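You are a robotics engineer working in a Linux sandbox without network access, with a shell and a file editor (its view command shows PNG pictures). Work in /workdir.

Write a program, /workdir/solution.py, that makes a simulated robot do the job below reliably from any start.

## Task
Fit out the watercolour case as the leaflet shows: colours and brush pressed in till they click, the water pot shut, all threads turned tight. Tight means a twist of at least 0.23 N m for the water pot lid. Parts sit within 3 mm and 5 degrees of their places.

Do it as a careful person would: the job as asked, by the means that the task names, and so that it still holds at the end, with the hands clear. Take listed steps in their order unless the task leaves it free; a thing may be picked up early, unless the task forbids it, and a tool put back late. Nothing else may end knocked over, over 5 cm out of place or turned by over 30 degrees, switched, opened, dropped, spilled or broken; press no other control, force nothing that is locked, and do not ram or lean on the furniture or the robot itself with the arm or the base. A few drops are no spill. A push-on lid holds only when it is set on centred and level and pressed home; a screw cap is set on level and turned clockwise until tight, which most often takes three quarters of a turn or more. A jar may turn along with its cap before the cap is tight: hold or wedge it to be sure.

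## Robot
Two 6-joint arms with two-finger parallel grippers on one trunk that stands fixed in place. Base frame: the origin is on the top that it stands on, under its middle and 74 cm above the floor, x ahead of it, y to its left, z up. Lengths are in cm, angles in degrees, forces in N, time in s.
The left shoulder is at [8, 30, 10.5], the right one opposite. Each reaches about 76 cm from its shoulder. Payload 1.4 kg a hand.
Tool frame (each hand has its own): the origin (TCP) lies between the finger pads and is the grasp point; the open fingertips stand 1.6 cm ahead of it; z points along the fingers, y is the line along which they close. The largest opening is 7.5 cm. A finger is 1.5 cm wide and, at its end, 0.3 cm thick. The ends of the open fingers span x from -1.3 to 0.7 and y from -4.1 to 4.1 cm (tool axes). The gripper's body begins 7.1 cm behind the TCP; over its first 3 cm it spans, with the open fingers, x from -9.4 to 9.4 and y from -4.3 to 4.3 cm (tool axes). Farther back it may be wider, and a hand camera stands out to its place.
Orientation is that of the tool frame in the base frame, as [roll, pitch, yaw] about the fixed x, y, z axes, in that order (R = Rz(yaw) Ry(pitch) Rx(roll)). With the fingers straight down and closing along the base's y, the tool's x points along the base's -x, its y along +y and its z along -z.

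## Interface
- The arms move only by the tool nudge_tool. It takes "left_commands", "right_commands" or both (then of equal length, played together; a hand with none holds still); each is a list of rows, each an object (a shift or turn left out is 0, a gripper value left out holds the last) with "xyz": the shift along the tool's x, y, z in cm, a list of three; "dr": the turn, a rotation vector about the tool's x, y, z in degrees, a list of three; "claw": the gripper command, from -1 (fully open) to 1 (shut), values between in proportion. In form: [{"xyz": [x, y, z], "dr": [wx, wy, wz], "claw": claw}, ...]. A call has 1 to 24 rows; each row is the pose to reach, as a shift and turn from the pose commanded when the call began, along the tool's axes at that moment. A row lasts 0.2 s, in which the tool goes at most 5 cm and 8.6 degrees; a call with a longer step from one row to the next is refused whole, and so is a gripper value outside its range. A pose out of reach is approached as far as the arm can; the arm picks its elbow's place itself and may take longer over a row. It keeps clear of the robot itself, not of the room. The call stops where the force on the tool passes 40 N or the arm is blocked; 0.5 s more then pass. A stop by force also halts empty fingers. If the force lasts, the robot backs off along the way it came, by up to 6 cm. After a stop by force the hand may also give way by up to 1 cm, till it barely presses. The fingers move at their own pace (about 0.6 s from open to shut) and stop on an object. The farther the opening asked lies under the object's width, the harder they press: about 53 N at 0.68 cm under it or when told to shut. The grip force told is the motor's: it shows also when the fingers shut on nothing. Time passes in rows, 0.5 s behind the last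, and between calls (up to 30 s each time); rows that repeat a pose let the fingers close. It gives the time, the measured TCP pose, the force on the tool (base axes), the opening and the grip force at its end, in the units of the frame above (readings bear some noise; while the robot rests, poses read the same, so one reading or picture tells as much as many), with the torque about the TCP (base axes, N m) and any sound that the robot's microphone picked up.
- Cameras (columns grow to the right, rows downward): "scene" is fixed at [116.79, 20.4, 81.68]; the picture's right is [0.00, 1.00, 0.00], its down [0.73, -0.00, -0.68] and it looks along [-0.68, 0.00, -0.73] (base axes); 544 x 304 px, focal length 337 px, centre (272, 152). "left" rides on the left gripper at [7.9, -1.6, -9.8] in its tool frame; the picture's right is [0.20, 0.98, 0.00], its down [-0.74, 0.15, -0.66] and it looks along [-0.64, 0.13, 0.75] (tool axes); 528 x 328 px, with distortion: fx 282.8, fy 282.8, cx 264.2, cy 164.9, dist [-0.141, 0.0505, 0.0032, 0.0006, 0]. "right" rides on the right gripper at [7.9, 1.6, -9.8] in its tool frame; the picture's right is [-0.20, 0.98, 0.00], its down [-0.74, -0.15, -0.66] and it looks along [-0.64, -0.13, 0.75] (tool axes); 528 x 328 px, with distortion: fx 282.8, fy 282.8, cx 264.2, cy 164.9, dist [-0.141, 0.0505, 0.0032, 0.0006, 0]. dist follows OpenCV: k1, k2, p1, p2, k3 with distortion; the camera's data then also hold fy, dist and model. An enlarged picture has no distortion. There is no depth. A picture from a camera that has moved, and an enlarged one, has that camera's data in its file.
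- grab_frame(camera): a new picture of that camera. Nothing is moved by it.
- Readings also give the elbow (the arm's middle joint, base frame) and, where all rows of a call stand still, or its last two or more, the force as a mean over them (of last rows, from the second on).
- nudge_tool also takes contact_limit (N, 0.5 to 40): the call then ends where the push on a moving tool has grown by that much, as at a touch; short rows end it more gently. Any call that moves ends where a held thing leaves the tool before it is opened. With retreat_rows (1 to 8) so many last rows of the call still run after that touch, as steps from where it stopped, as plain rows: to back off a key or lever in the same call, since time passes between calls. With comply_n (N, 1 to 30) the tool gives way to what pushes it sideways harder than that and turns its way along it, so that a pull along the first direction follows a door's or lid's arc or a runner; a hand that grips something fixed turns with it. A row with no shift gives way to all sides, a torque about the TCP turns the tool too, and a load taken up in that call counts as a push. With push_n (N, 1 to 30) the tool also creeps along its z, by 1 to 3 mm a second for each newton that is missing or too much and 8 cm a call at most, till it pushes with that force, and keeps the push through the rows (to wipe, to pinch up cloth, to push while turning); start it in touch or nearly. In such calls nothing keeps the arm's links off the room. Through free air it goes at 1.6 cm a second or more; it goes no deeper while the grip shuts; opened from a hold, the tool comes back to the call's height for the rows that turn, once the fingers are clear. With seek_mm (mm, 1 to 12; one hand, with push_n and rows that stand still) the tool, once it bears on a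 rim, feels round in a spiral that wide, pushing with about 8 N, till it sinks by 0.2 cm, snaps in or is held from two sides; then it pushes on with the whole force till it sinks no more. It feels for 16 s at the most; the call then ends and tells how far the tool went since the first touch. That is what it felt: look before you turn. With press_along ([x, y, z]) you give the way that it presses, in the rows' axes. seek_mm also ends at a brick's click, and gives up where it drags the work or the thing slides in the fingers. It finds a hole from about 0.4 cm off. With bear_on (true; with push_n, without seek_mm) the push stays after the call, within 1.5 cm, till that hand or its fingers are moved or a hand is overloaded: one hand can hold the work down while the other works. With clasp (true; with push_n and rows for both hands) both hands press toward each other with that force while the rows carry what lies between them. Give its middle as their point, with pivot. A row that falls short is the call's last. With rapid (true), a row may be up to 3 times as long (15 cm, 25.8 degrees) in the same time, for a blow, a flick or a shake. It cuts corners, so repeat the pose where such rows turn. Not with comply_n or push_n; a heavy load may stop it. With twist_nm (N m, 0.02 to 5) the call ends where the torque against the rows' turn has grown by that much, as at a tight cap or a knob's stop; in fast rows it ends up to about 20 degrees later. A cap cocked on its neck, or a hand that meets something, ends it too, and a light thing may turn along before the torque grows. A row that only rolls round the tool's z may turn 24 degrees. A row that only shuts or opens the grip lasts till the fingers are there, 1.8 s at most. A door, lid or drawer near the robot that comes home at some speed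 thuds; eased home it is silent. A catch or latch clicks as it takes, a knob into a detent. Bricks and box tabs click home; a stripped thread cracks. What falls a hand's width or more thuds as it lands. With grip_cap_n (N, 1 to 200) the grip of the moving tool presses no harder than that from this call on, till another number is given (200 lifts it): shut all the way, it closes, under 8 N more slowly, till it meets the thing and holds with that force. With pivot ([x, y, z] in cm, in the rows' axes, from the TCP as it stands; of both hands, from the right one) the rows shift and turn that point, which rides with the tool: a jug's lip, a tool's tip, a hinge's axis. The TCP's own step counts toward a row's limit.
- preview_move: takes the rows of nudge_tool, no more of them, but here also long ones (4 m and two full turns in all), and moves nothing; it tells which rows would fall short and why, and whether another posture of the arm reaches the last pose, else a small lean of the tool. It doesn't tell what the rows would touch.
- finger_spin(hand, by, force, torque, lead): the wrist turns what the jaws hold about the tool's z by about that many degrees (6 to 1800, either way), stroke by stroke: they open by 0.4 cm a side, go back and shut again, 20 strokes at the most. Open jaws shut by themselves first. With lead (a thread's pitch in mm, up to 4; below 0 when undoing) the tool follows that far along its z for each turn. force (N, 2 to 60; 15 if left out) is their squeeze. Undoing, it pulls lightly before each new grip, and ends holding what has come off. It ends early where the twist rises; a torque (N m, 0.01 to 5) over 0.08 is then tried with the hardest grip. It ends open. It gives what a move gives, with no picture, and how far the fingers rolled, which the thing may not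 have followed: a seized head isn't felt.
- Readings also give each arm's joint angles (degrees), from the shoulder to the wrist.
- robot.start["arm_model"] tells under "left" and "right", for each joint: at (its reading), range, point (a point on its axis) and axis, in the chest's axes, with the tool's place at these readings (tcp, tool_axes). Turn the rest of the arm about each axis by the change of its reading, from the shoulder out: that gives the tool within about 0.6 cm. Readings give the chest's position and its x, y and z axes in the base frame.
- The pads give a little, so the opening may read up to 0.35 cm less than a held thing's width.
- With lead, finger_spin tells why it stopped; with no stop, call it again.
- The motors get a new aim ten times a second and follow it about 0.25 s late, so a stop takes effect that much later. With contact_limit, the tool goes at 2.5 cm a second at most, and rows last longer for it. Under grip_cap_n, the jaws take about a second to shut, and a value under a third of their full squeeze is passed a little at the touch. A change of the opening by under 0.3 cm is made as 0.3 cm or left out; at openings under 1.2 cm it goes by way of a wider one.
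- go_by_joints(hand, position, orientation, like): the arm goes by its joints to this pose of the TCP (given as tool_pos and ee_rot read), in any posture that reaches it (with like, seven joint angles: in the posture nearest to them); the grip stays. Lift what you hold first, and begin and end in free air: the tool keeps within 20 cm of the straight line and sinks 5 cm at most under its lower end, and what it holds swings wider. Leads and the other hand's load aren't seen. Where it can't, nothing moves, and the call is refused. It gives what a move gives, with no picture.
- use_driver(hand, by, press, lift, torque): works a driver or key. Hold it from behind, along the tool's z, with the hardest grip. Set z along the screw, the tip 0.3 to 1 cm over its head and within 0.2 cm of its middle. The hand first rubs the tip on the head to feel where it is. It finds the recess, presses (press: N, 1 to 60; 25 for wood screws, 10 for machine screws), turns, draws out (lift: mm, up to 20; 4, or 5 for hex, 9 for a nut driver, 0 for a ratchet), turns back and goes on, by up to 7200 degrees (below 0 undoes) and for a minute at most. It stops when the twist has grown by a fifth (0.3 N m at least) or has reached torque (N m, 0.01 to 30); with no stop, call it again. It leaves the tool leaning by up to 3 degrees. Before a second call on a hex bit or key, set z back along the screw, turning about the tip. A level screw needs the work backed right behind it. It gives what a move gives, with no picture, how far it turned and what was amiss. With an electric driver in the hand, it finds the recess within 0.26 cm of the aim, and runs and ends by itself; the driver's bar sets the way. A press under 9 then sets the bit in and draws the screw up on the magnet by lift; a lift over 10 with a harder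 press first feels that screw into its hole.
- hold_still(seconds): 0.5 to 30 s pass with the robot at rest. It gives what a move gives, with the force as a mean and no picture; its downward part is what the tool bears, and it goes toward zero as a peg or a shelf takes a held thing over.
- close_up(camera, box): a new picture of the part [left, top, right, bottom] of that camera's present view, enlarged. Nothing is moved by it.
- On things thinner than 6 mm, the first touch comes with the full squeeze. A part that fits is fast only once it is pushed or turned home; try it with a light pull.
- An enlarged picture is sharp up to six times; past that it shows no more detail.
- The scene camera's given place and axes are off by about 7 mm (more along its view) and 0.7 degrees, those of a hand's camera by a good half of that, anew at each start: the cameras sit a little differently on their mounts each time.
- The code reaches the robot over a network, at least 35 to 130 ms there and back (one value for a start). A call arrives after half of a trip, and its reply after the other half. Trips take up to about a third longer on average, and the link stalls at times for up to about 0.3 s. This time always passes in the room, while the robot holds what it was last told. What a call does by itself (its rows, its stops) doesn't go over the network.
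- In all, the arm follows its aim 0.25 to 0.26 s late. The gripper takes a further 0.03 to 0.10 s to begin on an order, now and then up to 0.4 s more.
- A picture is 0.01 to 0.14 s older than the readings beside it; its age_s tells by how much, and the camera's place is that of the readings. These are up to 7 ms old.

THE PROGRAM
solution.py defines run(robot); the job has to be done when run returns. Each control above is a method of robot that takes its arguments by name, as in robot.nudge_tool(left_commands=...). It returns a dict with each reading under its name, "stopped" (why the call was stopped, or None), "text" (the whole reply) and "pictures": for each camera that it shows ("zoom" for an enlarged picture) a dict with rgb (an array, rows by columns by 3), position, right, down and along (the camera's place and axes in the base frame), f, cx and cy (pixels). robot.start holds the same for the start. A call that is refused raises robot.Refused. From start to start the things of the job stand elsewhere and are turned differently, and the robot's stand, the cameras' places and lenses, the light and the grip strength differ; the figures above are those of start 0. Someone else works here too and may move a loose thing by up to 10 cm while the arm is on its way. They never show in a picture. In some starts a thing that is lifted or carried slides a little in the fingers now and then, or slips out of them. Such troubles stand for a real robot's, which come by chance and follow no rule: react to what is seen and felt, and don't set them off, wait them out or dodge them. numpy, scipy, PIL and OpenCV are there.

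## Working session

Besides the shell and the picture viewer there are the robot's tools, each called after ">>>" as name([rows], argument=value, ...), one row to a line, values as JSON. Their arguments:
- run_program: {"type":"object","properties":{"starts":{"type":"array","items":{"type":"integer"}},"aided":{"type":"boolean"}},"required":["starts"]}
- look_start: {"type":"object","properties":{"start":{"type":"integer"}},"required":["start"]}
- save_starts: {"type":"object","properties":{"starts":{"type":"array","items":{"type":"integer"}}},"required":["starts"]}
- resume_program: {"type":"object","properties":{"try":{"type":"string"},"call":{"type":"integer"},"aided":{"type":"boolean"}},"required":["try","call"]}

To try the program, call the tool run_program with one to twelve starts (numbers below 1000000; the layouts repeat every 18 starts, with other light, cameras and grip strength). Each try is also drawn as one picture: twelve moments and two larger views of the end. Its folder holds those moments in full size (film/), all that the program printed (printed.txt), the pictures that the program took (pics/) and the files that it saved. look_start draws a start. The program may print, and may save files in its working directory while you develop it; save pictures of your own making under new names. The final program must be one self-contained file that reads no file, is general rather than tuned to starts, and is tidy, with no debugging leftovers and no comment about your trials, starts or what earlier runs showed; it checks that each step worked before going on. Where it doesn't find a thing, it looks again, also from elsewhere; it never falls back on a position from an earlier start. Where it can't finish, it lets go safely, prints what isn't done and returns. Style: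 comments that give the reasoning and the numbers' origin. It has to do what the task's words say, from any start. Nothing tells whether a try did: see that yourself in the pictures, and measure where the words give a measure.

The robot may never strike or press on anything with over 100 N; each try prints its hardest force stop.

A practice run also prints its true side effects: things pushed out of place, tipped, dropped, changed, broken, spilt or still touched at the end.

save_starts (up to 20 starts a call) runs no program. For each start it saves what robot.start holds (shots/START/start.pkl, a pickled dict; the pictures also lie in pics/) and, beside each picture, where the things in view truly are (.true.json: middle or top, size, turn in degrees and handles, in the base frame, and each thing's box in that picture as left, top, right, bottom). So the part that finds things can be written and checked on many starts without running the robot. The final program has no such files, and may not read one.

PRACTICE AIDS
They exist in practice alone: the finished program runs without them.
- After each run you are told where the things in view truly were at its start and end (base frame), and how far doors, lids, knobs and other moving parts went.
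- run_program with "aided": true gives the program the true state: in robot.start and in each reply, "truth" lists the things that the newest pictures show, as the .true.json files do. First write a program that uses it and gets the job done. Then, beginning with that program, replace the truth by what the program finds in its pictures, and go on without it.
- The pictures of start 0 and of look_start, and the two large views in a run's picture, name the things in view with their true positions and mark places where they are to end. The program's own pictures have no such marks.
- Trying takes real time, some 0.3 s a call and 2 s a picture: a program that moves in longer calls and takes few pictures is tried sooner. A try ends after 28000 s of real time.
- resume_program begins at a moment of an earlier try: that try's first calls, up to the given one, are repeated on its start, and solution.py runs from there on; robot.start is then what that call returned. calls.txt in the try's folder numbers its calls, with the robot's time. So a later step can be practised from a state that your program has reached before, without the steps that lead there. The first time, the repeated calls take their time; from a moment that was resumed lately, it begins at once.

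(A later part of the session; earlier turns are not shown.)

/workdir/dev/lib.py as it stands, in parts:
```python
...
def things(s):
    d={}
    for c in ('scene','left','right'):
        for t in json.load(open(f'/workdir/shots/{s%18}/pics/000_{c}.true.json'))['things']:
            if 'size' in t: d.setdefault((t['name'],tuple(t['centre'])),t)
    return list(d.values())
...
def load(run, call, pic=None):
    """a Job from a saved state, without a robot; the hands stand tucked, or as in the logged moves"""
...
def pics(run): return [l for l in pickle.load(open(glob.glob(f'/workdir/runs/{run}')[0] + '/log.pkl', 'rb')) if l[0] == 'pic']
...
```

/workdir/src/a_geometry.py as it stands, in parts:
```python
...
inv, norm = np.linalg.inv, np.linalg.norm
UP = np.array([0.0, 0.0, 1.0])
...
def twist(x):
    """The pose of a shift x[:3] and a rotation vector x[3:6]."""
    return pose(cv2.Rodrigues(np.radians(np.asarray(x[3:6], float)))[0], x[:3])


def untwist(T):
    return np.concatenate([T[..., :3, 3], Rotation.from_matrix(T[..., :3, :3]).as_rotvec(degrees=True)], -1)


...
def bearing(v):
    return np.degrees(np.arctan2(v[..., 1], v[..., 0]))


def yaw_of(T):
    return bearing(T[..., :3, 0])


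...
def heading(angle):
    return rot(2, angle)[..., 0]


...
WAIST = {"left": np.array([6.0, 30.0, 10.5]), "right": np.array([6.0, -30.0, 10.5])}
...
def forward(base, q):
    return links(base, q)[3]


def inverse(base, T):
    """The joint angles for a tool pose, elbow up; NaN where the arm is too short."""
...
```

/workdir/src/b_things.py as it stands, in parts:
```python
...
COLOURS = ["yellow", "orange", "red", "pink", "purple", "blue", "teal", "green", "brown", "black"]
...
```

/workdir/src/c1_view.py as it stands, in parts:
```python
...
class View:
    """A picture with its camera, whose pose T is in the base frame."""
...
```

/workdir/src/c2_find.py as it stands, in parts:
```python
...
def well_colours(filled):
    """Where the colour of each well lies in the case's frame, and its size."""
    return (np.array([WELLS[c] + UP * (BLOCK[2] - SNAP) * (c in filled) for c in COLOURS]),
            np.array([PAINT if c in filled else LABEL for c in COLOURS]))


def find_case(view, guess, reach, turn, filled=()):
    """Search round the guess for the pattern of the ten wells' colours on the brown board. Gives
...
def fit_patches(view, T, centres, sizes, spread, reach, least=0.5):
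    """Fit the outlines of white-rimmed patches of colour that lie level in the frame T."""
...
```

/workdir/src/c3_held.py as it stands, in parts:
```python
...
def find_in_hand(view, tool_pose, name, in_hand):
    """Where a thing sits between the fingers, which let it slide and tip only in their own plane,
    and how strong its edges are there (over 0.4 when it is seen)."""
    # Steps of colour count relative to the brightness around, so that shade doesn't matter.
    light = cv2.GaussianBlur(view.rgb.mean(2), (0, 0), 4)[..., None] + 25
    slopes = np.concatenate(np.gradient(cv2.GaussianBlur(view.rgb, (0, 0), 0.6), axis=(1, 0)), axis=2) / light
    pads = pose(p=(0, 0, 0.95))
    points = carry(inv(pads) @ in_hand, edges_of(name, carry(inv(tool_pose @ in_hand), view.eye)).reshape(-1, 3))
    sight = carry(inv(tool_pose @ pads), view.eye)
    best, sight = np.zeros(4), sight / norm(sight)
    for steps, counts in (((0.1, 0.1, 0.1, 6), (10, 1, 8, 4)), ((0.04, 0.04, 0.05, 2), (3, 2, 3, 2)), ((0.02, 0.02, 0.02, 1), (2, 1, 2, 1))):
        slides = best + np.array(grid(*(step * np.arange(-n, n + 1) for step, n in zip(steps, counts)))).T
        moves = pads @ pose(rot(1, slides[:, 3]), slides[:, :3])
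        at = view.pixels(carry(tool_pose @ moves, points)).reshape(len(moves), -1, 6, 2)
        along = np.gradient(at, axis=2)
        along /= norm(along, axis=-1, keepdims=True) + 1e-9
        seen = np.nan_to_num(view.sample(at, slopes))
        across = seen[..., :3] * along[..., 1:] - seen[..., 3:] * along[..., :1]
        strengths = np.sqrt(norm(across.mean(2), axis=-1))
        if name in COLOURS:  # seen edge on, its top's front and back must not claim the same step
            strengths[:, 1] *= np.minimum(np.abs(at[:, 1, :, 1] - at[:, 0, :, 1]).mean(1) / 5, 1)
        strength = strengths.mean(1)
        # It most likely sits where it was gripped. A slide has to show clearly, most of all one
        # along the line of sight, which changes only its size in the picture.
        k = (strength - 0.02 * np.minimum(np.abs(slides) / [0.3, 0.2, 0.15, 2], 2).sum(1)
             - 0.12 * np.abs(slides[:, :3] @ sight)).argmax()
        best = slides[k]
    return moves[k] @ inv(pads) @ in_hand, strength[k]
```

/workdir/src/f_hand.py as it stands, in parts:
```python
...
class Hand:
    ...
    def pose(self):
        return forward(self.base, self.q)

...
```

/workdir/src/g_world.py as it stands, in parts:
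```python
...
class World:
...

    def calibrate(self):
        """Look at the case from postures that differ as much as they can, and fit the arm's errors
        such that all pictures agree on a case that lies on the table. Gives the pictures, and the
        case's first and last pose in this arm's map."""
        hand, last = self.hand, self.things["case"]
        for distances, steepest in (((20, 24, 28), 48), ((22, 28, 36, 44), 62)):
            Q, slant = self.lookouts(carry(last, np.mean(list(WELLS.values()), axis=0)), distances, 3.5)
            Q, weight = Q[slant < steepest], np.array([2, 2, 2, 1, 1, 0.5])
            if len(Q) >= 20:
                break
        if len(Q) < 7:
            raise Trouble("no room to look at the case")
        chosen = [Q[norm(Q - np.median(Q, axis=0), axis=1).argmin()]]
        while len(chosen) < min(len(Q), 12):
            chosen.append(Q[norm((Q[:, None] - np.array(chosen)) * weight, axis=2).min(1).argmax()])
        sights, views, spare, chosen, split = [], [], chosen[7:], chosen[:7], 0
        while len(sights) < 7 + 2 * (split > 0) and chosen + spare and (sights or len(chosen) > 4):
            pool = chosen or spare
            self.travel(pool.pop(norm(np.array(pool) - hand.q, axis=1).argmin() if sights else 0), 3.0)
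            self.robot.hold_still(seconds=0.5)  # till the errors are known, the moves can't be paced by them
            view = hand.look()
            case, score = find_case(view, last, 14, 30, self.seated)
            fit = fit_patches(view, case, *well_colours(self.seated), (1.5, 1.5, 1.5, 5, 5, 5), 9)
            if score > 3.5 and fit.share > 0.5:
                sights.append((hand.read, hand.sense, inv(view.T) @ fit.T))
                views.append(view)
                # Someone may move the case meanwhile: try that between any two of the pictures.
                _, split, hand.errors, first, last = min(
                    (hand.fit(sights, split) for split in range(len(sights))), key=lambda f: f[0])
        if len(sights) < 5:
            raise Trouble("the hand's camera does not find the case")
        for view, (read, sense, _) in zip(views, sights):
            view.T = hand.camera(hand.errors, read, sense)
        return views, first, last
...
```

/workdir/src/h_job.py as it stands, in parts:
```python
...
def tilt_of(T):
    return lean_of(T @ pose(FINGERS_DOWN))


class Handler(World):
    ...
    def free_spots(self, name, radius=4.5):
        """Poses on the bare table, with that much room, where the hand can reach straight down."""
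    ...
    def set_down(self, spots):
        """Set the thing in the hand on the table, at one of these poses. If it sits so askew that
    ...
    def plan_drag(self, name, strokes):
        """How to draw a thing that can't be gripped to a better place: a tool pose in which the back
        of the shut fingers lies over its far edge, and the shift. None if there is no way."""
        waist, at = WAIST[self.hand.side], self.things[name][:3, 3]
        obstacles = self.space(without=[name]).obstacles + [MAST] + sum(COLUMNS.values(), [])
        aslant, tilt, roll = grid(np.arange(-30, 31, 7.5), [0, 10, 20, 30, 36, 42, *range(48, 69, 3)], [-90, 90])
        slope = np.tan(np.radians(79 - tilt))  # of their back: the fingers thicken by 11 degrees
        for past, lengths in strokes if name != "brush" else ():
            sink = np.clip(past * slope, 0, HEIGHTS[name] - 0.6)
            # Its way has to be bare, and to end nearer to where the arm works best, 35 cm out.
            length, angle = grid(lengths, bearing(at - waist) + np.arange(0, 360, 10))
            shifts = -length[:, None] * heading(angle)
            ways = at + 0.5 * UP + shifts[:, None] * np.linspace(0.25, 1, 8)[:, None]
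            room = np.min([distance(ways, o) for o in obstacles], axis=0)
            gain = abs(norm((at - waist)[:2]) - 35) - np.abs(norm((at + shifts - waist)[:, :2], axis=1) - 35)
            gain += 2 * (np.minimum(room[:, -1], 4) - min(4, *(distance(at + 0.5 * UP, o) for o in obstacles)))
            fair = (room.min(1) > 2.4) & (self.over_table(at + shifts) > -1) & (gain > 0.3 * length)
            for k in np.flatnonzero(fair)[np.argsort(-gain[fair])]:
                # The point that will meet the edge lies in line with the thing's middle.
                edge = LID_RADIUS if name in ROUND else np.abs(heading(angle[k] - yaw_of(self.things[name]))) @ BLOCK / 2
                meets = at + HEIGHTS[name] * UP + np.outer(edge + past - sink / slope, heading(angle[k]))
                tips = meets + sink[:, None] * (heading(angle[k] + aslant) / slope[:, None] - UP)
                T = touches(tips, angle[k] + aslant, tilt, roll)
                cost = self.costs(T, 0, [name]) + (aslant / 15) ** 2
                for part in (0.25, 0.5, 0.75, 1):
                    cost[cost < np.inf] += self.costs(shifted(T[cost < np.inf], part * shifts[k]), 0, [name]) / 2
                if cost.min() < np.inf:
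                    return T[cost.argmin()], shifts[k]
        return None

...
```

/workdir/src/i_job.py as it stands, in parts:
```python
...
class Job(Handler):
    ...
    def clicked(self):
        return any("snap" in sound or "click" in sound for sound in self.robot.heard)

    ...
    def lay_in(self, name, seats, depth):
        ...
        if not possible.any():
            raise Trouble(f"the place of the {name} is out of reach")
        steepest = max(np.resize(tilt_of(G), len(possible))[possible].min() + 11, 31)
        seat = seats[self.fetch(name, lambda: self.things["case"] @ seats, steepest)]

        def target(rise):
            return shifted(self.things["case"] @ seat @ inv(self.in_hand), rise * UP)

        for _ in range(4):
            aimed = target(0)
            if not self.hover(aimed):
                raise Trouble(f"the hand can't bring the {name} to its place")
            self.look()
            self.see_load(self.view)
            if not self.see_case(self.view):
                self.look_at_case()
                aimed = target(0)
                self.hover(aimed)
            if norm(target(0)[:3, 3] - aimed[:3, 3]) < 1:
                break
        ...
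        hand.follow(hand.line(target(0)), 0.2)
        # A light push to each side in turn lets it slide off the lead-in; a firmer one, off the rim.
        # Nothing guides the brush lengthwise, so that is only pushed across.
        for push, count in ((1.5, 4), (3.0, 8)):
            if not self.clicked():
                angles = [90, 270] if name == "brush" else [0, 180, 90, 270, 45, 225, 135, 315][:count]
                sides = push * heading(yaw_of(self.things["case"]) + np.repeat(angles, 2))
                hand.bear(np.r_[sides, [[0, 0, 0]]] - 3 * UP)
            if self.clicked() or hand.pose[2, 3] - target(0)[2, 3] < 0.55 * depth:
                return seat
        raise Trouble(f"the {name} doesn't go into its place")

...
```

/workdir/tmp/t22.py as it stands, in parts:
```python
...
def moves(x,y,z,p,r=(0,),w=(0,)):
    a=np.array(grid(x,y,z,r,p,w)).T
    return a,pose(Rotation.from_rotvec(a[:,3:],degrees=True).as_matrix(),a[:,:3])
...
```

```bash
cd /workdir && cat > tmp/e.py <<'E'
from dev.ed import *
sub('c3_held','''        if name in COLOURS:  # seen edge on, its top's front and back must not claim the same step
            strengths[:, 1] *= np.minimum(np.abs(at[:, 1, :, 1] - at[:, 0, :, 1]).mean(1) / 5, 1)
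''','''        if name in COLOURS:  # a face that is seen edge on must not claim one step for both its edges
            apart = (at[:, 1:3] - at[:, :1]) * along[:, :1, :, ::-1]
            strengths[:, 1:3] *= np.clip(np.abs((apart[..., 0] - apart[..., 1]).mean(2)) / 3 - 0.5, 0, 1)
''')
E
./py tmp/e.py
cat > tmp/q15.py <<'E'
from dev.lib import *
for run in ('044_start66','044_start69','040_start9','041_start54'):
  P=[p for p in pics(run) if 'ready' in p[4]]
  for k,p in enumerate(P[:6 if run=='044_start66' else 3]):
    v=View(p[1]); last=p[5]['case']; seated=p[7]; T=v.T; R=[]; t=time.time()
    for nod in (0,-3,3,-6,6):
        v.T=T@twist([0,0,0,nod,0,0])
        case,score=find_case(v,last,14,30,seated); R.append((score,nod,case))
    score,nod,case=max(R,key=lambda r:r[0]); v.T=T@twist([0,0,0,nod,0,0])
    f=fit_patches(v,case,*well_colours(seated),(1.5,1.5,1.5,5,5,5),9)
    s=v.eye-case[:3,3]
    print(run[4:],k,np.array([r[0] for r in R]).round(1),'share %.2f'%(f.share),'slant %.0f dist %.0f'%(np.degrees(np.arccos(s[2]/norm(s))),norm(s)),untwist(inv(last)@case)[[0,1,5]].round(1),untwist(inv(last)@f.T).round(1),'%.1fs'%(time.time()-t))
E
./py tmp/q15.py
```

```text
start66 0 [4.4 3.8 5.7 3.5 6.9] share 0.56 slant 57 dist 40 [ 2.9  3.7 -2.5] [ 2.3  4.7  0.6  7.7 -2.8  1.6] 0.3s
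start66 1 [4.1 4.2 4.2 4.2 4.1] share 0.16 slant 61 dist 53 [  3.6  -5.1 -12.5] [  3.2  -4.3  -0.1  -0.6   2.  -10.5] 0.3s
start66 2 [4.3 3.9 5.5 3.4 7.4] share 0.52 slant 57 dist 49 [ 2.3 -3.8 -2.5] [ 0.8 -4.3  1.  -1.7 -1.9 -6.4] 0.2s
start66 3 [4.4 3.8 5.5 3.5 6.9] share 0.55 slant 57 dist 40 [ 3.   3.3 -5. ] [ 2.3  4.7  0.8  7.7 -2.9  1.6] 0.3s
start66 4 [4.2 4.3 4.2 4.4 4. ] share 0.18 slant 61 dist 53 [ 3.7 -6.3 -5. ] [ 2.5 -5.9  0.4 -1.   4.3 -9. ] 0.3s
start66 5 [4.3 4.  5.6 3.4 7.3] share 0.53 slant 57 dist 49 [ 2.3 -3.8 -2.5] [ 0.8 -4.3  1.  -1.8 -1.8 -6.5] 0.3s
start69 0 [5.  6.5 4.  8.  3.3] share 0.45 slant 57 dist 40 [-1.9 -3.3  0. ] [-1.8 -3.8 -0.2 -3.7  1.8 -1.8] 0.2s
start69 1 [6.3 7.5 5.2 7.9 4.4] share 0.82 slant 44 dist 31 [-0.2  3.   5. ] [-0.2  2.9 -0.5  5.9  0.2  5.8] 0.2s
start69 2 [8.6 7.9 8.1 6.1 7.1] share 0.56 slant 55 dist 38 [0.5 0.7 5. ] [ 0.3  0.5 -0.1 -0.  -0.3  2.5] 0.2s
start9 0 [8.2 6.1 8.4 5.4 7. ] share 0.60 slant 56 dist 39 [0.4 3.1 5. ] [ 1.5  2.4 -0.8  0.4 -0.4  5.5] 0.2s
start9 1 [8.2 8.2 8.3 8.1 8.2] share 0.59 slant 58 dist 48 [1.  3.1 7.5] [ 1.   3.2 -0.1  0.9 -1.1  5.8] 0.2s
start9 2 [8.4 8.4 8.4 8.3 8.4] share 0.50 slant 58 dist 40 [1.8 2.2 2.5] [ 1.8  1.8 -0.1  1.7 -0.5  3.6] 0.2s
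start54 0 [8.  8.4 6.  6.4 4.2] share 0.61 slant 58 dist 40 [ 0.6 -1.1  0. ] [-0.2 -1.3  0.5 -2.1 -0.   0.4] 0.2s
start54 1 [8.  8.  8.  7.8 7.9] share 0.58 slant 58 dist 48 [0.6 1.1 5. ] [ 0.1  1.1  0.4 -0.1 -0.8  2.1] 0.2s
start54 2 [8.1 7.9 8.2 7.9 8.2] share 0.50 slant 58 dist 40 [1.1 4.  2.5] [ 1.7  4.3 -0.3  3.  -0.2  5.6] 0.2s
```

```bash
cd /workdir && cat > tmp/q15.py <<'E'
from dev.lib import *
for run in ('044_start66','044_start69','040_start9','041_start54','044_start58','044_start64'):
  P=[p for p in pics(run) if 'ready' in p[4]]
  for k,p in enumerate(P[:3]):
    v=View(p[1]); last=p[5]['case']; seated=p[7]; T=v.T; R=[]; t=time.time()
    axis=np.cross(UP,last[:3,3]-v.eye); axis/=norm(axis)
    for nod in range(-12,13,3):
        v.T=pose(twist([0,0,0,*(nod*axis)])[:3,:3]@T[:3,:3],T[:3,3])
        case,score=find_case(v,last,14,30,seated); R.append((score,v.T,case))
    score,v.T,case=max(R,key=lambda r:r[0])
    f=fit_patches(v,case,*well_colours(seated),(1.5,1.5,1.5,5,5,5),9)
    s=v.eye-case[:3,3]
    print(run[4:],k,np.array([r[0] for r in R]).round(1),'share %.2f'%(f.share),'slant %.0f dist %.0f'%(np.degrees(np.arccos(s[2]/norm(s))),norm(s)),untwist(inv(last)@f.T).round(1))
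E
./py tmp/q15.py
```

```text
start66 0 [2.9 3.2 3.3 3.6 4.4 7.5 7.4 5.1 3.5] share 0.57 slant 57 dist 40 [ 0.5  1.9  0.7  5.2 -1.7 -2.4]
start66 1 [2.5 3.  3.3 3.3 4.1 7.7 6.8 3.9 3.1] share 0.41 slant 59 dist 49 [-0.1  1.2  0.9  4.2 -0.4 -1.7]
start66 2 [1.9 2.6 2.9 3.5 4.3 8.  7.  4.1 3.1] share 0.52 slant 57 dist 49 [ 0.1 -0.1  0.8  1.6 -1.  -2.4]
start69 0 [3.2 3.8 6.7 8.1 5.  3.4 2.7 2.4 2.6] share 0.45 slant 57 dist 40 [ 0.2 -1.  -0.6 -1.3  0.7  2.2]
start69 1 [3.9 5.  7.1 8.1 6.3 4.3 3.7 3.2 2.9] share 0.82 slant 44 dist 31 [ 0.6  0.3 -0.7  2.1 -0.7  2.8]
start69 2 [2.6 3.  3.7 5.5 8.6 6.  3.8 3.1 2.8] share 0.56 slant 55 dist 38 [ 0.3  0.5 -0.1 -0.  -0.3  2.5]
start9 0 [3.2 3.3 3.8 5.4 8.2 6.9 3.8 3.1 2.6] share 0.60 slant 58 dist 41 [ 1.6  0.6  0.2 -1.5 -1.5  3.5]
start9 1 [2.9 3.5 3.7 5.4 8.2 5.9 3.3 2.8 2.4] share 0.59 slant 58 dist 48 [ 0.8  0.7 -0.  -0.7 -1.   3.3]
start9 2 [3.  3.3 4.2 5.7 8.4 5.7 3.5 2.7 2.5] share 0.50 slant 58 dist 41 [ 0.6  0.  -0.1  0.3  0.3  1. ]
start54 0 [3.4 3.5 4.5 6.9 8.  4.4 3.5 2.6 2.3] share 0.61 slant 56 dist 39 [-0.4  0.5 -0.5 -0.3  1.3  2.4]
start54 1 [2.7 3.3 3.5 4.8 8.  5.8 3.6 2.8 2.5] share 0.58 slant 58 dist 48 [ 0.1  1.1  0.4 -0.1 -0.8  2.1]
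start54 2 [3.3 3.2 4.3 6.5 8.1 4.8 3.7 2.7 2.4] share 0.50 slant 58 dist 40 [-0.1  0.5 -0.3  0.2  1.1  0.5]
start58 0 [3.3 3.6 4.5 7.3 7.4 4.4 3.3 3.  2.7] share 0.66 slant 55 dist 38 [ 0.1  0.7 -1.1  2.   0.7  0.3]
start58 1 [3.6 4.  4.8 6.1 7.5 6.9 5.2 4.3 3.4] share 0.86 slant 45 dist 31 [ 0.2 -0.5  0.3  0.1 -0.1  0.1]
start58 2 [3.  3.2 3.4 5.1 7.5 4.8 3.5 2.8 2.4] share 0.67 slant 59 dist 32 [ 0.  -1.   0.1  0.1 -0.2 -1. ]
start64 0 [4.2 4.4 6.  8.1 8.7 7.5 5.3 4.7 4. ] share 0.82 slant 42 dist 30 [-0.2  0.4 -0.3 -1.3 -0.6 -0.7]
start64 1 [4.3 4.2 5.3 7.2 8.4 7.6 5.9 4.8 4.6] share 0.86 slant 39 dist 30 [ 0.1  1.1  0.2 -0.1 -0.3 -0.8]
start64 2 [4.6 5.3 6.9 7.9 8.2 8.  7.3 6.1 5.3] share 0.90 slant 34 dist 21 [-0.1  0.8 -0.1  0.1  0.1 -0.9]
```

```bash
cd /workdir && cat > tmp/e.py <<'E'
from dev.ed import *
sub('g_world','''    def calibrate(self):
''','''    def sight_of_case(self, view, guess):
        """The case's pose in the frame of a camera that is not calibrated yet, or None. Each degree
        that it looks higher than is read distorts a slanting view by 3 %, so try several."""
        read, tries = view.T, []
        across = heading(bearing(guess[:3, 3] - view.eye) + 90)
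        for nod in range(-8, 9, 2):
            view.T = twist([*view.eye, *(nod * across)]) @ pose(read[:3, :3])
            tries.append((*find_case(view, guess, 14, 30, self.seated), view.T))
        case, score, view.T = max(tries, key=lambda t: t[1])
        fit = fit_patches(view, case, *well_colours(self.seated), (1.5, 1.5, 1.5, 5, 5, 5), 9)
        # From afar only a third of the thin rims may show, but all the colours; chance gives under 1.
        return inv(view.T) @ fit.T if score * fit.share > 1.8 else None

    def calibrate(self):
''')
sub('g_world','''            case, score = find_case(view, last, 14, 30, self.seated)
            fit = fit_patches(view, case, *well_colours(self.seated), (1.5, 1.5, 1.5, 5, 5, 5), 9)
            if score > 3.5 and fit.share > 0.5:
                sights.append((hand.read, hand.sense, inv(view.T) @ fit.T))
''','''            if (case := self.sight_of_case(view, last)) is not None:
                sights.append((hand.read, hand.sense, case))
''')
sub('g_world',"(sights or len(chosen) > 4):","(sights or len(chosen) > 2):")
sub('h_job',"*range(48, 69, 3)]","*range(48, 73, 3)]")
sub('i_job','''        for _ in range(4):
            try:
                step(*arguments)
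''','''        for failures in range(4):
            try:
                if failures == 2 and self.held:  # it may sit otherwise than it seems to; a fresh grip mends that
                    self.set_down(self.free_spots(self.held))
                step(*arguments)
''')
E
./py tmp/e.py; ./mk dev/log.py; cat runs/044_start66/printed.txt | cut -c1-420 | head -60
```

```text
== 0 0 survey . 34 search purple == 55 57 purple . 55 pick r21 t10 . 58 search purple . 60 pick r23 t10 == 91 93 pink . 91 drag pink [70. 51.] t48 [-12.  -2.] . 102 pick r56 t30 . 105 search pink . 107 pick r59 t35 . 116 set_down pink . 123 pick r28 t5 == 151 170 red . 151 pick r16 t5 == 176 198 orange . 176 pick r24 t5 == 207 236 yellow . 207 pick r33 t0click_in: the yellow doesn't go into its place
 == 246 289 black . 246 pick r38 t15 == 285 331 brown . 285 drag brown [71. 41.] t42 [-9. -8.] . 297 pick r56 t30 . 300 pick r57 t35 == 336 396 green . 336 pick r26 t10 . 375 press_on_top   STOP 384 451.4 stopped in row 2 (left hand): the arm was blocked (hand on something outside); the commanded pose is now the measured one
click_in: the green doesn't click
 . 388 pick r43 t10  . slid 399 green [ 0.53  0.   -0.1  -0.   13.   -0.  ]
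 == 412 481 teal . 412 pick r39 t10 == 437 509 blueclick_in: the blue is out of reach
click_in: the blue is out of reach
click_in: the blue is out of reach
click_in: the blue is out of reach
 == 452 543 blueclick_in: the blue is out of reach
click_in: the blue is out of reach
click_in: the blue is out of reach
click_in: the blue is out of reach
 == 468 570 brush . 468 pick r40 t25
== 501 605 ready_other_handready_other_hand: the hand's camera does not find the case
ready_other_hand: the hand's camera does not find the case
ready_other_hand: the hand's camera does not find the case
ready_other_hand: the hand's camera does not find the case

== 557 702 clear_offNot in place: blue, shut pot
calls 559 cpu 62
```

```bash
cd /workdir && cat tmp/tx.py; ./py tmp/tx.py 044_start66 213 246 | cut -c1-170; echo; ./py tmp/tx.py 044_start66 345 388 | cut -c1-170
```

```text
from dev.lib import *
X=pickle.load(open(glob.glob(f'runs/{sys.argv[1]}*/text.pkl')[0],'rb'))
a=list(map(int,sys.argv[2:]))
for lo,hi in zip(a[::2],a[1::2]):
    for x in X:
        if lo<=x[0]<=hi: print(x[0],x[1][:5],x[2],x[8],x[7],'F',x[5],x[6],*x[3])
    print()
213 nudge 245.4 follow [35.18 16.18  2.45] F [-0.3, -1.4, 2.2] 4.8
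214 nudge 246.9 set_opening [35.28 16.15  2.43] F [0.2, -1.6, 3.8] 3.09
215 nudge 248.4 follow [35.29 16.15  6.54] F [0.8, 0.3, -3.9] 3.09
216 nudge 253.9 follow [40.06 25.25  7.47] F [-5.7, 0.1, -1.6] 3.09
217 nudge 255.1 follow [41.12 25.24  7.53] F [-5.0, 0.3, -1.7] 3.09
218 previ None hover [41.12 25.24  7.53] F None None
219 grab_ None _logged [41.12 25.24  7.53] F None None
220 nudge 256.9 follow [41.32 25.2   5.58] F [-0.2, 0.7, 2.1] 3.09
221 nudge 258.0 follow [41.35 25.21  4.57] F [-0.6, -0.7, 2.2] 3.09
222 nudge 259.0 follow [41.38 25.21  4.5 ] F [0.6, 0.2, 1.4] 3.09
223 nudge 260.0 follow [41.38 25.21  4.52] F [1.2, -1.2, -0.1] 3.09
224 nudge 261.1 follow [41.35 25.21  4.5 ] F [2.5, 0.0, -0.1] 3.09
225 grab_ None _logged [41.35 25.21  4.5 ] F None None
226 nudge 262.7 follow [40.98 25.32  4.02] F [-0.1, -2.7, 7.8] 3.09
227 nudge 265.1 bear [40.92 25.38  3.97] F [0.3, -0.8, 7.3] 3.09
228 nudge 270.3 bear [40.94 25.35  3.94] F [0.4, -1.4, 9.2] 3.09
229 hold_ 271.4 attempt [40.92 25.36  3.93] F [-0.2, 0.0, 10.7] 3.09
230 go_by 272.3 command [40.96 25.42  3.98] F [-0.2, 0.1, 2.2] 3.09
231 nudge 273.7 follow [40.93 25.42  7.84] F [0.6, -1.1, -3.4] 3.09
232 nudge 274.8 follow [41.32 25.13  7.54] F [-5.2, 0.4, -1.8] 3.09
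233 previ None hover [41.32 25.12  7.54] F None None
234 grab_ None _logged [41.32 25.12  7.54] F None None
235 nudge 276.6 follow [41.27 25.25  5.45] F [-0.6, -0.4, 1.4] 3.09
236 nudge 277.6 follow [41.15 25.3   4.2 ] F [1.9, -0.8, 2.6] 3.09
237 nudge 278.6 follow [41.39 25.32  4.37] F [-0.4, 0.6, -2.4] 3.09
238 nudge 279.7 follow [41.27 25.28  4.43] F [2.6, -0.7, -1.3] 3.09
239 grab_ None _logged [41.27 25.28  4.43] F None None
240 nudge 281.3 follow [41.3  25.25  3.8 ] F [0.4, 0.3, 1.5] 3.09
241 nudge 283.7 bear [41.2  25.24  3.61] F [1.3, -1.1, 7.2] 3.09
242 nudge 284.7 bear [41.2  25.25  3.54] F [2.3, -1.5, 12.8] 3.09
243 nudge 285.8 bear [41.1  25.25  3.41] F [0.7, -2.2, 16.8] 3.09 heard: snap
244 nudge 286.8 relax [41.23 25.21  3.53] F [-2.2, -0.6, 1.1] 3.09
245 nudge 288.0 set_opening [41.24 25.22  3.53] F [0.2, -1.3, 0.8] 3.9
246 nudge 289.4 follow [41.34 25.19  7.64] F [0.6, -0.4, -3.0] 3.9


345 nudge 405.5 follow [31.6  22.57  6.61] F [1.8, 0.6, -2.8] 2.1
346 nudge 407.7 follow [48.39 30.74  7.53] F [-8.5, -1.1, -2.2] 2.1
347 previ None hover [48.39 30.74  7.53] F None None
348 grab_ None _logged [48.39 30.74  7.53] F None None
349 nudge 409.5 follow [48.6  30.67  5.92] F [8.2, -1.0, 0.4] 2.1
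350 nudge 410.5 follow [48.8  30.69  5.78] F [-8.9, -0.4, -1.9] 2.1
351 nudge 411.6 follow [48.92 30.71  5.08] F [3.6, -0.2, 2.8] 2.1
352 nudge 412.6 follow [48.81 30.72  4.31] F [-0.4, -0.8, 2.0] 2.1
353 nudge 413.6 follow [48.63 30.73  4.59] F [4.3, -1.0, -1.8] 2.1
354 nudge 414.6 follow [48.8  30.79  4.61] F [2.8, 0.2, -1.8] 2.1
355 grab_ None _logged [48.8  30.79  4.61] F None None
356 nudge 416.2 follow [48.45 30.8   4.49] F [7.6, -0.8, 1.4] 2.1
357 nudge 417.2 follow [48.55 30.85  4.64] F [-4.1, -0.1, -2.0] 2.1
358 nudge 418.3 follow [48.57 30.84  4.74] F [-3.8, 0.0, -1.7] 2.1
359 grab_ None _logged [48.57 30.84  4.74] F None None
360 nudge 419.7 follow [48.9  30.83  4.68] F [-6.7, -1.3, -0.6] 2.1
361 nudge 420.8 follow [48.6  30.81  4.49] F [7.9, 0.1, 0.7] 2.1
362 nudge 421.8 follow [48.59 30.81  4.88] F [2.1, -0.9, -2.7] 2.1
363 nudge 422.8 follow [48.73 30.81  4.77] F [-0.2, 0.0, 0.6] 2.1
364 nudge 423.8 follow [48.7  30.81  4.81] F [-4.3, -1.1, -0.7] 2.1
365 grab_ None _logged [48.69 30.81  4.8 ] F None None
366 nudge 425.4 follow [48.27 30.8   4.15] F [0.5, 0.0, 6.8] 2.1
367 nudge 427.8 bear [48.31 30.86  4.11] F [0.3, -1.8, 7.6] 2.1
368 nudge 433.2 bear [48.01 30.9   4.07] F [-3.0, -0.3, 7.0] 2.1
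369 nudge 434.3 bear [47.99 30.88  4.02] F [1.0, 0.2, 13.4] 2.1
370 nudge 435.5 bear [47.89 30.88  3.84] F [1.3, 0.5, 17.1] 2.1
371 nudge 436.5 bear [47.81 30.89  3.7 ] F [-0.7, 0.2, 22.8] 2.1
372 nudge 437.5 bear [47.66 30.89  3.52] F [3.5, 0.2, 28.6] 2.1
373 nudge 438.5 relax [48.   30.84  3.96] F [3.2, -1.0, 3.0] 2.1
374 nudge 440.0 set_opening [48.   30.86  4.  ] F [0.8, -0.3, 0.2] 3.0
375 nudge 441.4 follow [47.92 30.85  8.29] F [-0.6, 0.0, -3.3] 3.0
376 nudge 443.3 follow [48.57 30.91  8.17] F [-5.8, -0.1, -0.7] 0.0
377 previ None hover [48.57 30.91  8.17] F None None
378 nudge 444.8 follow [48.64 30.81  5.07] F [8.7, 0.3, 0.6] 0.0
379 nudge 446.0 follow [48.67 30.79  4.65] F [6.3, 1.9, 5.9] 0.0
380 nudge 447.0 bear [48.71 30.79  4.61] F [-2.8, 0.1, 8.3] 0.0
381 nudge 448.0 bear [48.63 30.78  4.48] F [0.8, 1.0, 18.5] 0.0
382 nudge 449.1 bear [48.47 30.78  4.3 ] F [0.1, 0.5, 24.7] 0.0
383 nudge 450.1 bear [48.38 30.77  3.78] F [-1.8, -0.4, 27.4] 0.0
384 nudge 451.4 bear [48.62 30.77  4.56] F [0.3, -0.1, 6.5] 0.0
385 go_by 452.2 command [48.7  30.77  4.65] F [-0.4, -0.8, 2.8] 0.0
386 nudge 453.1 relax [48.72 30.77  4.67] F [-0.5, -0.6, 0.5] 0.0
387 nudge 454.5 follow [48.59 30.77  8.84] F [-0.4, -0.3, -3.1] 0.0
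388 hold_ 455.6 attempt [48.54 30.78  8.87] F [-0.5, 0.1, -2.7] 0.0
```

```bash
cd /workdir && cat > tmp/q16.py <<'E'
from dev.lib import *
import os
M=pickle.load(open('runs/044_start66/moves.pkl','rb'))
for m in M:
    if 256<m['t']<263 or 409<m['t']<426:
        print('%.0f'%m['t'],m['by'][:6],'want',(m['read']+m['miss']-m['before']),'miss',m['miss'],'s0',m['sense0'].round().astype(int))
print(m['lag'])
for d in sorted(glob.glob('runs/0[34]*')):
    if not os.path.exists(d+'/moves.pkl'): continue
    M=[m for m in pickle.load(open(d+'/moves.pkl','rb')) if m.get('by')=='lay_in']
    if len(M)<5: continue
    e=[norm((forward(pose(),m['read'])-forward(pose(),m['read']+m['miss']))[:2,3]) for m in M]
    print(d[5:],np.array(e))
E
./py tmp/q16.py
```

```text
257 move want [-0.03  0.88  3.22 -4.63  0.12  0.09] miss [ 0.   -0.07 -0.06  0.1   0.   -0.49] s0 [ 1  1 -1  1 -1  1]
258 move want [-0.05  0.59  1.86 -2.47 -0.07 -0.69] miss [0.   0.15 0.09 0.03 0.   0.16] s0 [ 1  1  1 -1  0  1]
259 move want [-0.03  0.15  0.09  0.11  0.08  0.36] miss [ 0.    0.    0.15  0.    0.   -0.02] s0 [ 0  1  1 -1 -1 -1]
260 move want [ 0.01 -0.04  0.15  0.03 -0.    0.01] miss [0.   0.   0.15 0.   0.   0.  ] s0 [0 1 1 0 0 1]
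261 move want [ 0.01 -0.02  0.15 -0.03 -0.    0.01] miss [0.   0.   0.09 0.   0.   0.  ] s0 [0 1 1 0 0 1]
263 lay_in want [ 0.65  0.67  0.92 -1.27  1.2   0.69] miss [ 0.28  0.55  0.02 -0.9   0.54  0.5 ] s0 [0 1 1 0 0 1]
410 move want [ 0.17 -0.65  4.68 -5.86  0.21 -0.42] miss [ 0.15  0.32 -0.38 -0.02  0.07  0.35] s0 [ 1  1 -1  1  1  1]
410 move want [ 0.15  0.43 -0.41 -0.   -0.06  0.54] miss [ 0.17 -0.21  0.15  0.    0.    0.17] s0 [ 1 -1  1 -1  1 -1]
412 move want [ 0.17 -0.09  2.49 -2.59 -0.1   0.17] miss [ 0.13  0.    0.79 -0.52  0.   -0.14] s0 [ 1  1 -1 -1  0  1]
413 move want [ 0.13  0.14  0.79 -0.52  0.03 -0.33] miss [ 0.12 -0.46 -0.06  0.28  0.    0.  ] s0 [ 1  0  1 -1  0  1]
414 move want [ 0.12 -0.57 -0.12  0.54  0.    0.03] miss [ 0.1  -0.13  0.   -0.34  0.    0.  ] s0 [ 1  1  1 -1  0 -1]
415 move want [ 0.1  -0.13  0.1  -0.61  0.03 -0.06] miss [ 0.02 -0.06  0.    0.15  0.    0.  ] s0 [ 1 -1  0  1  0 -1]
416 move want [ 0.21 -1.44  2.08 -1.29  0.7   0.53] miss [-0.03  0.03 -0.59  0.52  0.01  0.24] s0 [ 1 -1  1 -1  0 -1]
417 move want [-0.1  -0.02 -0.62  0.78 -0.15  0.24] miss [ 0.    0.   -0.28  0.37  0.   -0.16] s0 [ 1 -1  1 -1  1  1]
418 move want [-0.05  0.05 -0.28  0.37  0.01 -0.36] miss [ 0.    0.   -0.01  0.15  0.    0.08] s0 [ 0 -1 -1  1  0  1]
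420 move want [ 0.06  0.31 -0.2  -0.35 -0.02  0.03] miss [ 0.   -0.22  0.37  0.15  0.    0.  ] s0 [ 0 -1 -1  1  0 -1]
421 move want [ 0.05 -0.33  0.4   0.41 -0.02  0.1 ] miss [ 0.   -0.13 -0.22  0.09  0.    0.  ] s0 [ 0  1 -1 -1  0 -1]
422 move want [ 0.02 -0.13 -0.24  0.09  0.   -0.  ] miss [ 0.    0.32 -0.03 -0.26  0.    0.  ] s0 [ 1 -1  1  1  0  0]
423 move want [ 0.    0.44  0.22 -0.52 -0.03 -0.03] miss [0.   0.37 0.   0.31 0.   0.  ] s0 [ 1 -1 -1  1  0  0]
424 move want [-0.03  0.37 -0.25  0.57 -0.04  0.  ] miss [ 0.    0.3  -0.18  0.16  0.    0.  ] s0 [ 1  1  1 -1 -1  0]
425 lay_in want [ 0.03  0.49  1.36 -1.82  0.08 -0.03] miss [ 0.    0.39  0.03 -1.04  0.    0.  ] s0 [ 1  1 -1  1 -1  0]
[[0.48 1.04 0.6  1.03 0.9  0.81]
 [0.39 1.4  1.1  1.19 1.07 0.59]]
039_start19 [0.01 0.03 0.11 0.07 0.04 0.07 0.09 0.03 0.04 0.09 0.07]
039_start24 [0.1  0.07 0.03 0.02 0.08 0.01 0.15 0.1  0.05 0.04 0.09 0.05 0.09]
040_start9 [0.06 0.02 0.03 0.11 0.06 0.07 0.02 0.06 0.08 0.08 0.04 0.16]
041_start54 [0.03 0.04 0.03 0.06 0.02 0.02 0.04 0.03 0.07 0.04 0.06 0.08]
041_start57 [0.04 0.07 0.04 0.06 0.03 0.05 0.04 0.05 0.06]
042_start56 [0.16 0.1  0.08 0.02 0.17 0.12 0.1  0.05 0.1  0.06 0.15]
042_start61 [0.04 0.03 0.06 0.09 0.07 0.05 0.04 0.06 0.07 0.02 0.02 0.1 ]
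044_start58 [0.07 0.22 0.15 0.08 0.07 0.13 0.04 0.07 0.09 0.07 0.07 0.1 ]
044_start64 [0.05 0.06 0.02 0.05 0.14 0.02 0.11 0.08 0.09 0.13 0.11 0.04]
044_start66 [0.01 0.07 0.04 0.04 0.32 0.05 0.02 0.04 0.39 0.12 0.05 0.22]
044_start69 [0.02 0.02 0.08 0.06 0.12 0.14 0.04 0.09 0.   0.03 0.02 0.13]
```

```bash
cd /workdir && cat > tmp/q16.py <<'E'
from dev.lib import *
import os
for d in sorted(glob.glob('runs/0[34]*')):
    if not os.path.exists(d+'/moves.pkl'): continue
    M=[m for m in pickle.load(open(d+'/moves.pkl','rb')) if m.get('by')=='lay_in']
    if len(M)<5: continue
    X=pickle.load(open(d+'/text.pkl','rb')); print(d[5:],end=' ')
    for m in M:
        T=forward(pose(p=WAIST[m['side']]),m['read']+m['miss'])[:3,3]
        i=next(i for i,x in enumerate(X) if x[2]==m['t']); j=i; s=''
        while X[j+1][8]=='bear' and X[j+1][2]-X[j][2]>1.9: j+=1
        e=np.array(X[j][4])-T; k=j; snap=any(x[3] for x in X[i:j+1]); n=0
        while X[k+1][8]=='bear' and not snap: k+=1; n+=1; snap=bool(X[k][3])
        print('%s%d:%.2f,%.2f%s'%(m['held'][:2],j-i,norm(e[:2]),e[2],'/%d'%n if snap else 'X'),end=' ')
    print()
E
./py tmp/q16.py
```

```text
Traceback (most recent call last):
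  File "/workdir/tmp/q16.py", line 7, in <module>
    X=pickle.load(open(d+'/text.pkl','rb')); print(d[5:],end=' ')
                  ~~~~^^^^^^^^^^^^^^^^^^^^
FileNotFoundError: [Errno 2] No such file or directory: 'runs/039_start19/text.pkl'
```

```bash
cd /workdir && sed -i "s#if not os.path.exists(d+'/moves.pkl')#if not os.path.exists(d+'/text.pkl')#" tmp/q16.py && ./py tmp/q16.py
```

```text
040_start9 pu1:0.07,-0.16X pi1:0.03,-0.03/3 re1:0.08,-0.21/2 or1:0.11,-0.03X ye1:0.05,-0.05/2 bl1:0.22,-0.04X br1:0.09,-0.11/2 gr1:0.18,-0.17/2 te1:0.11,-0.20/2 bl1:0.16,-0.04/2 br0:0.04,-0.08/1 sh1:0.15,-0.39X 
041_start54 pu1:0.08,-0.03/2 pi1:0.06,-0.03/3 re1:0.14,-0.10/2 or1:0.21,-0.16/2 ye1:0.03,-0.05/3 bl1:0.01,-0.09/3 br1:0.10,-0.06/2 gr1:0.06,-0.09/2 te1:0.03,-0.10/2 bl1:0.10,-0.07/2 br0:0.06,0.00/2 sh1:0.10,-0.23X 
041_start57 pu1:0.15,-0.13/2 pi1:0.06,-0.14/3 re1:0.07,-0.25/2 or1:0.08,-0.11/2 ye1:0.06,-0.12/2 bl1:0.13,-0.10/2 br1:0.04,-0.26/2 gr1:0.08,-0.19/2 te1:0.11,-0.14/2 
042_start56 pu1:0.11,-0.15/2 re1:0.15,-0.19/0 or1:0.07,-0.02/1 ye1:0.12,-0.06/2 bl1:0.15,-0.02/2 br1:0.15,-0.09/2 gr1:0.15,-0.13/2 te1:0.06,-0.11/3 bl1:0.15,-0.05/2 br0:0.04,-0.14/2 sh1:0.15,-0.30X 
042_start61 pu1:0.07,-0.01/2 pi1:0.08,-0.02/2 re1:0.04,0.04/3 or1:0.09,0.09/3 ye1:0.04,-0.11/2 bl1:0.12,0.02/2 br1:0.03,-0.03/2 gr1:0.13,-0.12/2 te1:0.13,-0.07/2 bl1:0.13,-0.17X br0:0.02,0.03/3 sh1:0.09,-0.24X 
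044_start58 pu1:0.16,-0.02/2 pi2:0.22,-0.19/0 re1:0.11,-0.19/2 or1:0.08,-0.23/2 ye1:0.18,-0.08/2 bl1:0.20,-0.15/2 br1:0.04,-0.10/2 gr1:0.19,-0.15/2 te1:0.12,-0.12/2 bl1:0.09,-0.14/2 br0:0.07,0.25/2 sh1:0.14,-0.36X 
044_start64 pu1:0.13,0.01/3 pi1:0.11,-0.09/2 re1:0.13,-0.02/2 or1:0.22,-0.08/2 ye1:0.12,-0.04/2 bl1:0.02,0.00X br1:0.08,-0.07/2 gr1:0.12,0.04/2 te1:0.13,0.01/2 bl1:0.06,-0.19/2 br0:0.11,0.10/2 sh1:0.04,-0.16X 
044_start66 pu1:0.06,-0.11/1 pi1:0.09,-0.01/2 re1:0.11,-0.20/1 or1:0.15,-0.07/2 ye2:0.37,0.31X ye1:0.15,-0.05/2 bl1:0.08,-0.20/2 br1:0.20,-0.12/2 gr2:0.76,0.21X gr1:0.05,-0.23/2 te1:0.21,-0.20/3 br0:0.22,-0.02/2 
044_start69 pu1:0.09,-0.10/2 pi1:0.12,-0.11/2 re1:0.04,0.06/3 or1:0.14,-0.17/2 ye1:0.18,-0.22/2 bl1:0.07,-0.16/3 br1:0.06,-0.18/2 gr1:0.08,-0.24/2 te1:0.13,-0.19/2 bl1:0.09,-0.21/2 br0:0.02,-0.17/3 sh1:0.06,-0.36X 
```

```bash
cd /workdir && cat > tmp/e.py <<'E'
from dev.ed import *
sub('i_job','''            if self.clicked() or hand.pose[2, 3] - target(0)[2, 3] < 0.55 * depth:
                return seat
''','''            off = (hand.pose - target(0))[:3, 3]  # the well's walls keep it within 0.25 cm
            if self.clicked() or off[2] < 0.5 * depth and norm(off[:2]) < 0.35:
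                return seat
''')
E
./py tmp/e.py; cat > tmp/q17.py <<'E'
from dev.lib import *
w=load('044_start66',437)
print(w.things['blue'][:3,3],yaw_of(w.things['blue']),norm(w.things['blue'][:2,3]-WAIST['left'][:2]), bearing(w.things['blue'][:3,3]-WAIST['left']))
for st in (w.HOOKS,w.NUDGES):
    p=w.plan_drag('blue',st)
    print(p and (tilt_of(p[0]),p[0][:3,3],p[1],inverse(w.hand.base,p[0])))
E
./py tmp/q17.py; cat runs/039_start24/printed.txt | cut -c1-600 | head -20; grep -h -i "drag" runs/03[3-7]_start0/printed.txt runs/033_start12/printed.txt | cut -c1-500 | head
```

```text
[80.24 47.18  0.  ] 77.10354991569515 76.20193806872543 13.03310444247627
(np.float64(72.0), array([80.11, 48.09,  2.22]), array([-1.36, -2.67, -0.  ]), array([ 12.64,  84.79,  27.1 ,  -2.34, -19.39, -96.44]))
(np.float64(72.0), array([80.36, 46.94,  2.29]), array([-1.46, -0.34, -0.  ]), array([ 12.89,  84.04,  28.63,  -3.63, -14.42, -94.67]))
== 0 0 survey
  . 46 49 search orange
== 82 88 click_in purple
  . 82 88 pick ('purple', 'r 44 tilt 5 w 2.2')
== 110 124 click_in pink
  . 110 124 pick ('pink', 'r 20 tilt 5 w 3.2')
  . 133 153 press_on_top 
== 141 163 click_in red
  . 141 163 pick ('red', 'r 30 tilt 0 w 3.2')
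== 164 188 click_in orange
  . 164 188 pick ('orange', 'r 51 tilt 20 w 2.2')
  . 167 192 pick ('orange', 'r 51 tilt 15 w 3.2')
  . slid 181 orange [ 0.1   0.1  -0.18 -0.    0.    0.  ]
== 192 224 click_in yellow
  . 192 224 pick ('yellow', 'r 35 tilt 0 w 3.2')
== 218 251 click_in black
  . 218 251 drag ('black', array([9.27, 2.49]), 'tilt 30', 'past 3.4', array([3.65, 1.64]))
  . 227 262 pick ('black', 'r 35 tilt 0 w 3.2')
  . 230 264 pick ('black', 'r 33 tilt 5 w 3.2')
== 255 291 click_in brown
  . 37 40 drag pink
  . 50 61 drag blue
  . 65 85 drag blue
  . 69 88 drag blue
  . 37 36 drag ('pink', array([68.57, 43.92]), 'tilt 42', 'past 3.4', array([-7.39, -3.07]))
  . 46 52 drag ('blue', array([80.81, 39.71]), 'tilt 66', 'past 1.3', array([-1.49, -0.19]))
  . 54 63 drag ('blue', array([79.43, 39.58]), 'tilt 66', 'past 2.8', array([-7.39,  3.07]))
  . 67 85 drag ('blue', array([72.74, 42.67]), 'tilt 63', 'past 3.2', array([-9.29,  7.59]))
  . 77 105 drag ('blue', array([63.75, 49.78]), 'tilt 42', 'past 3.4', array([-7.46,  2.88]))
  . 39 44 drag pink
```

```bash
cd /workdir && ./mk dev/log.py
```

```text
(no output)
```

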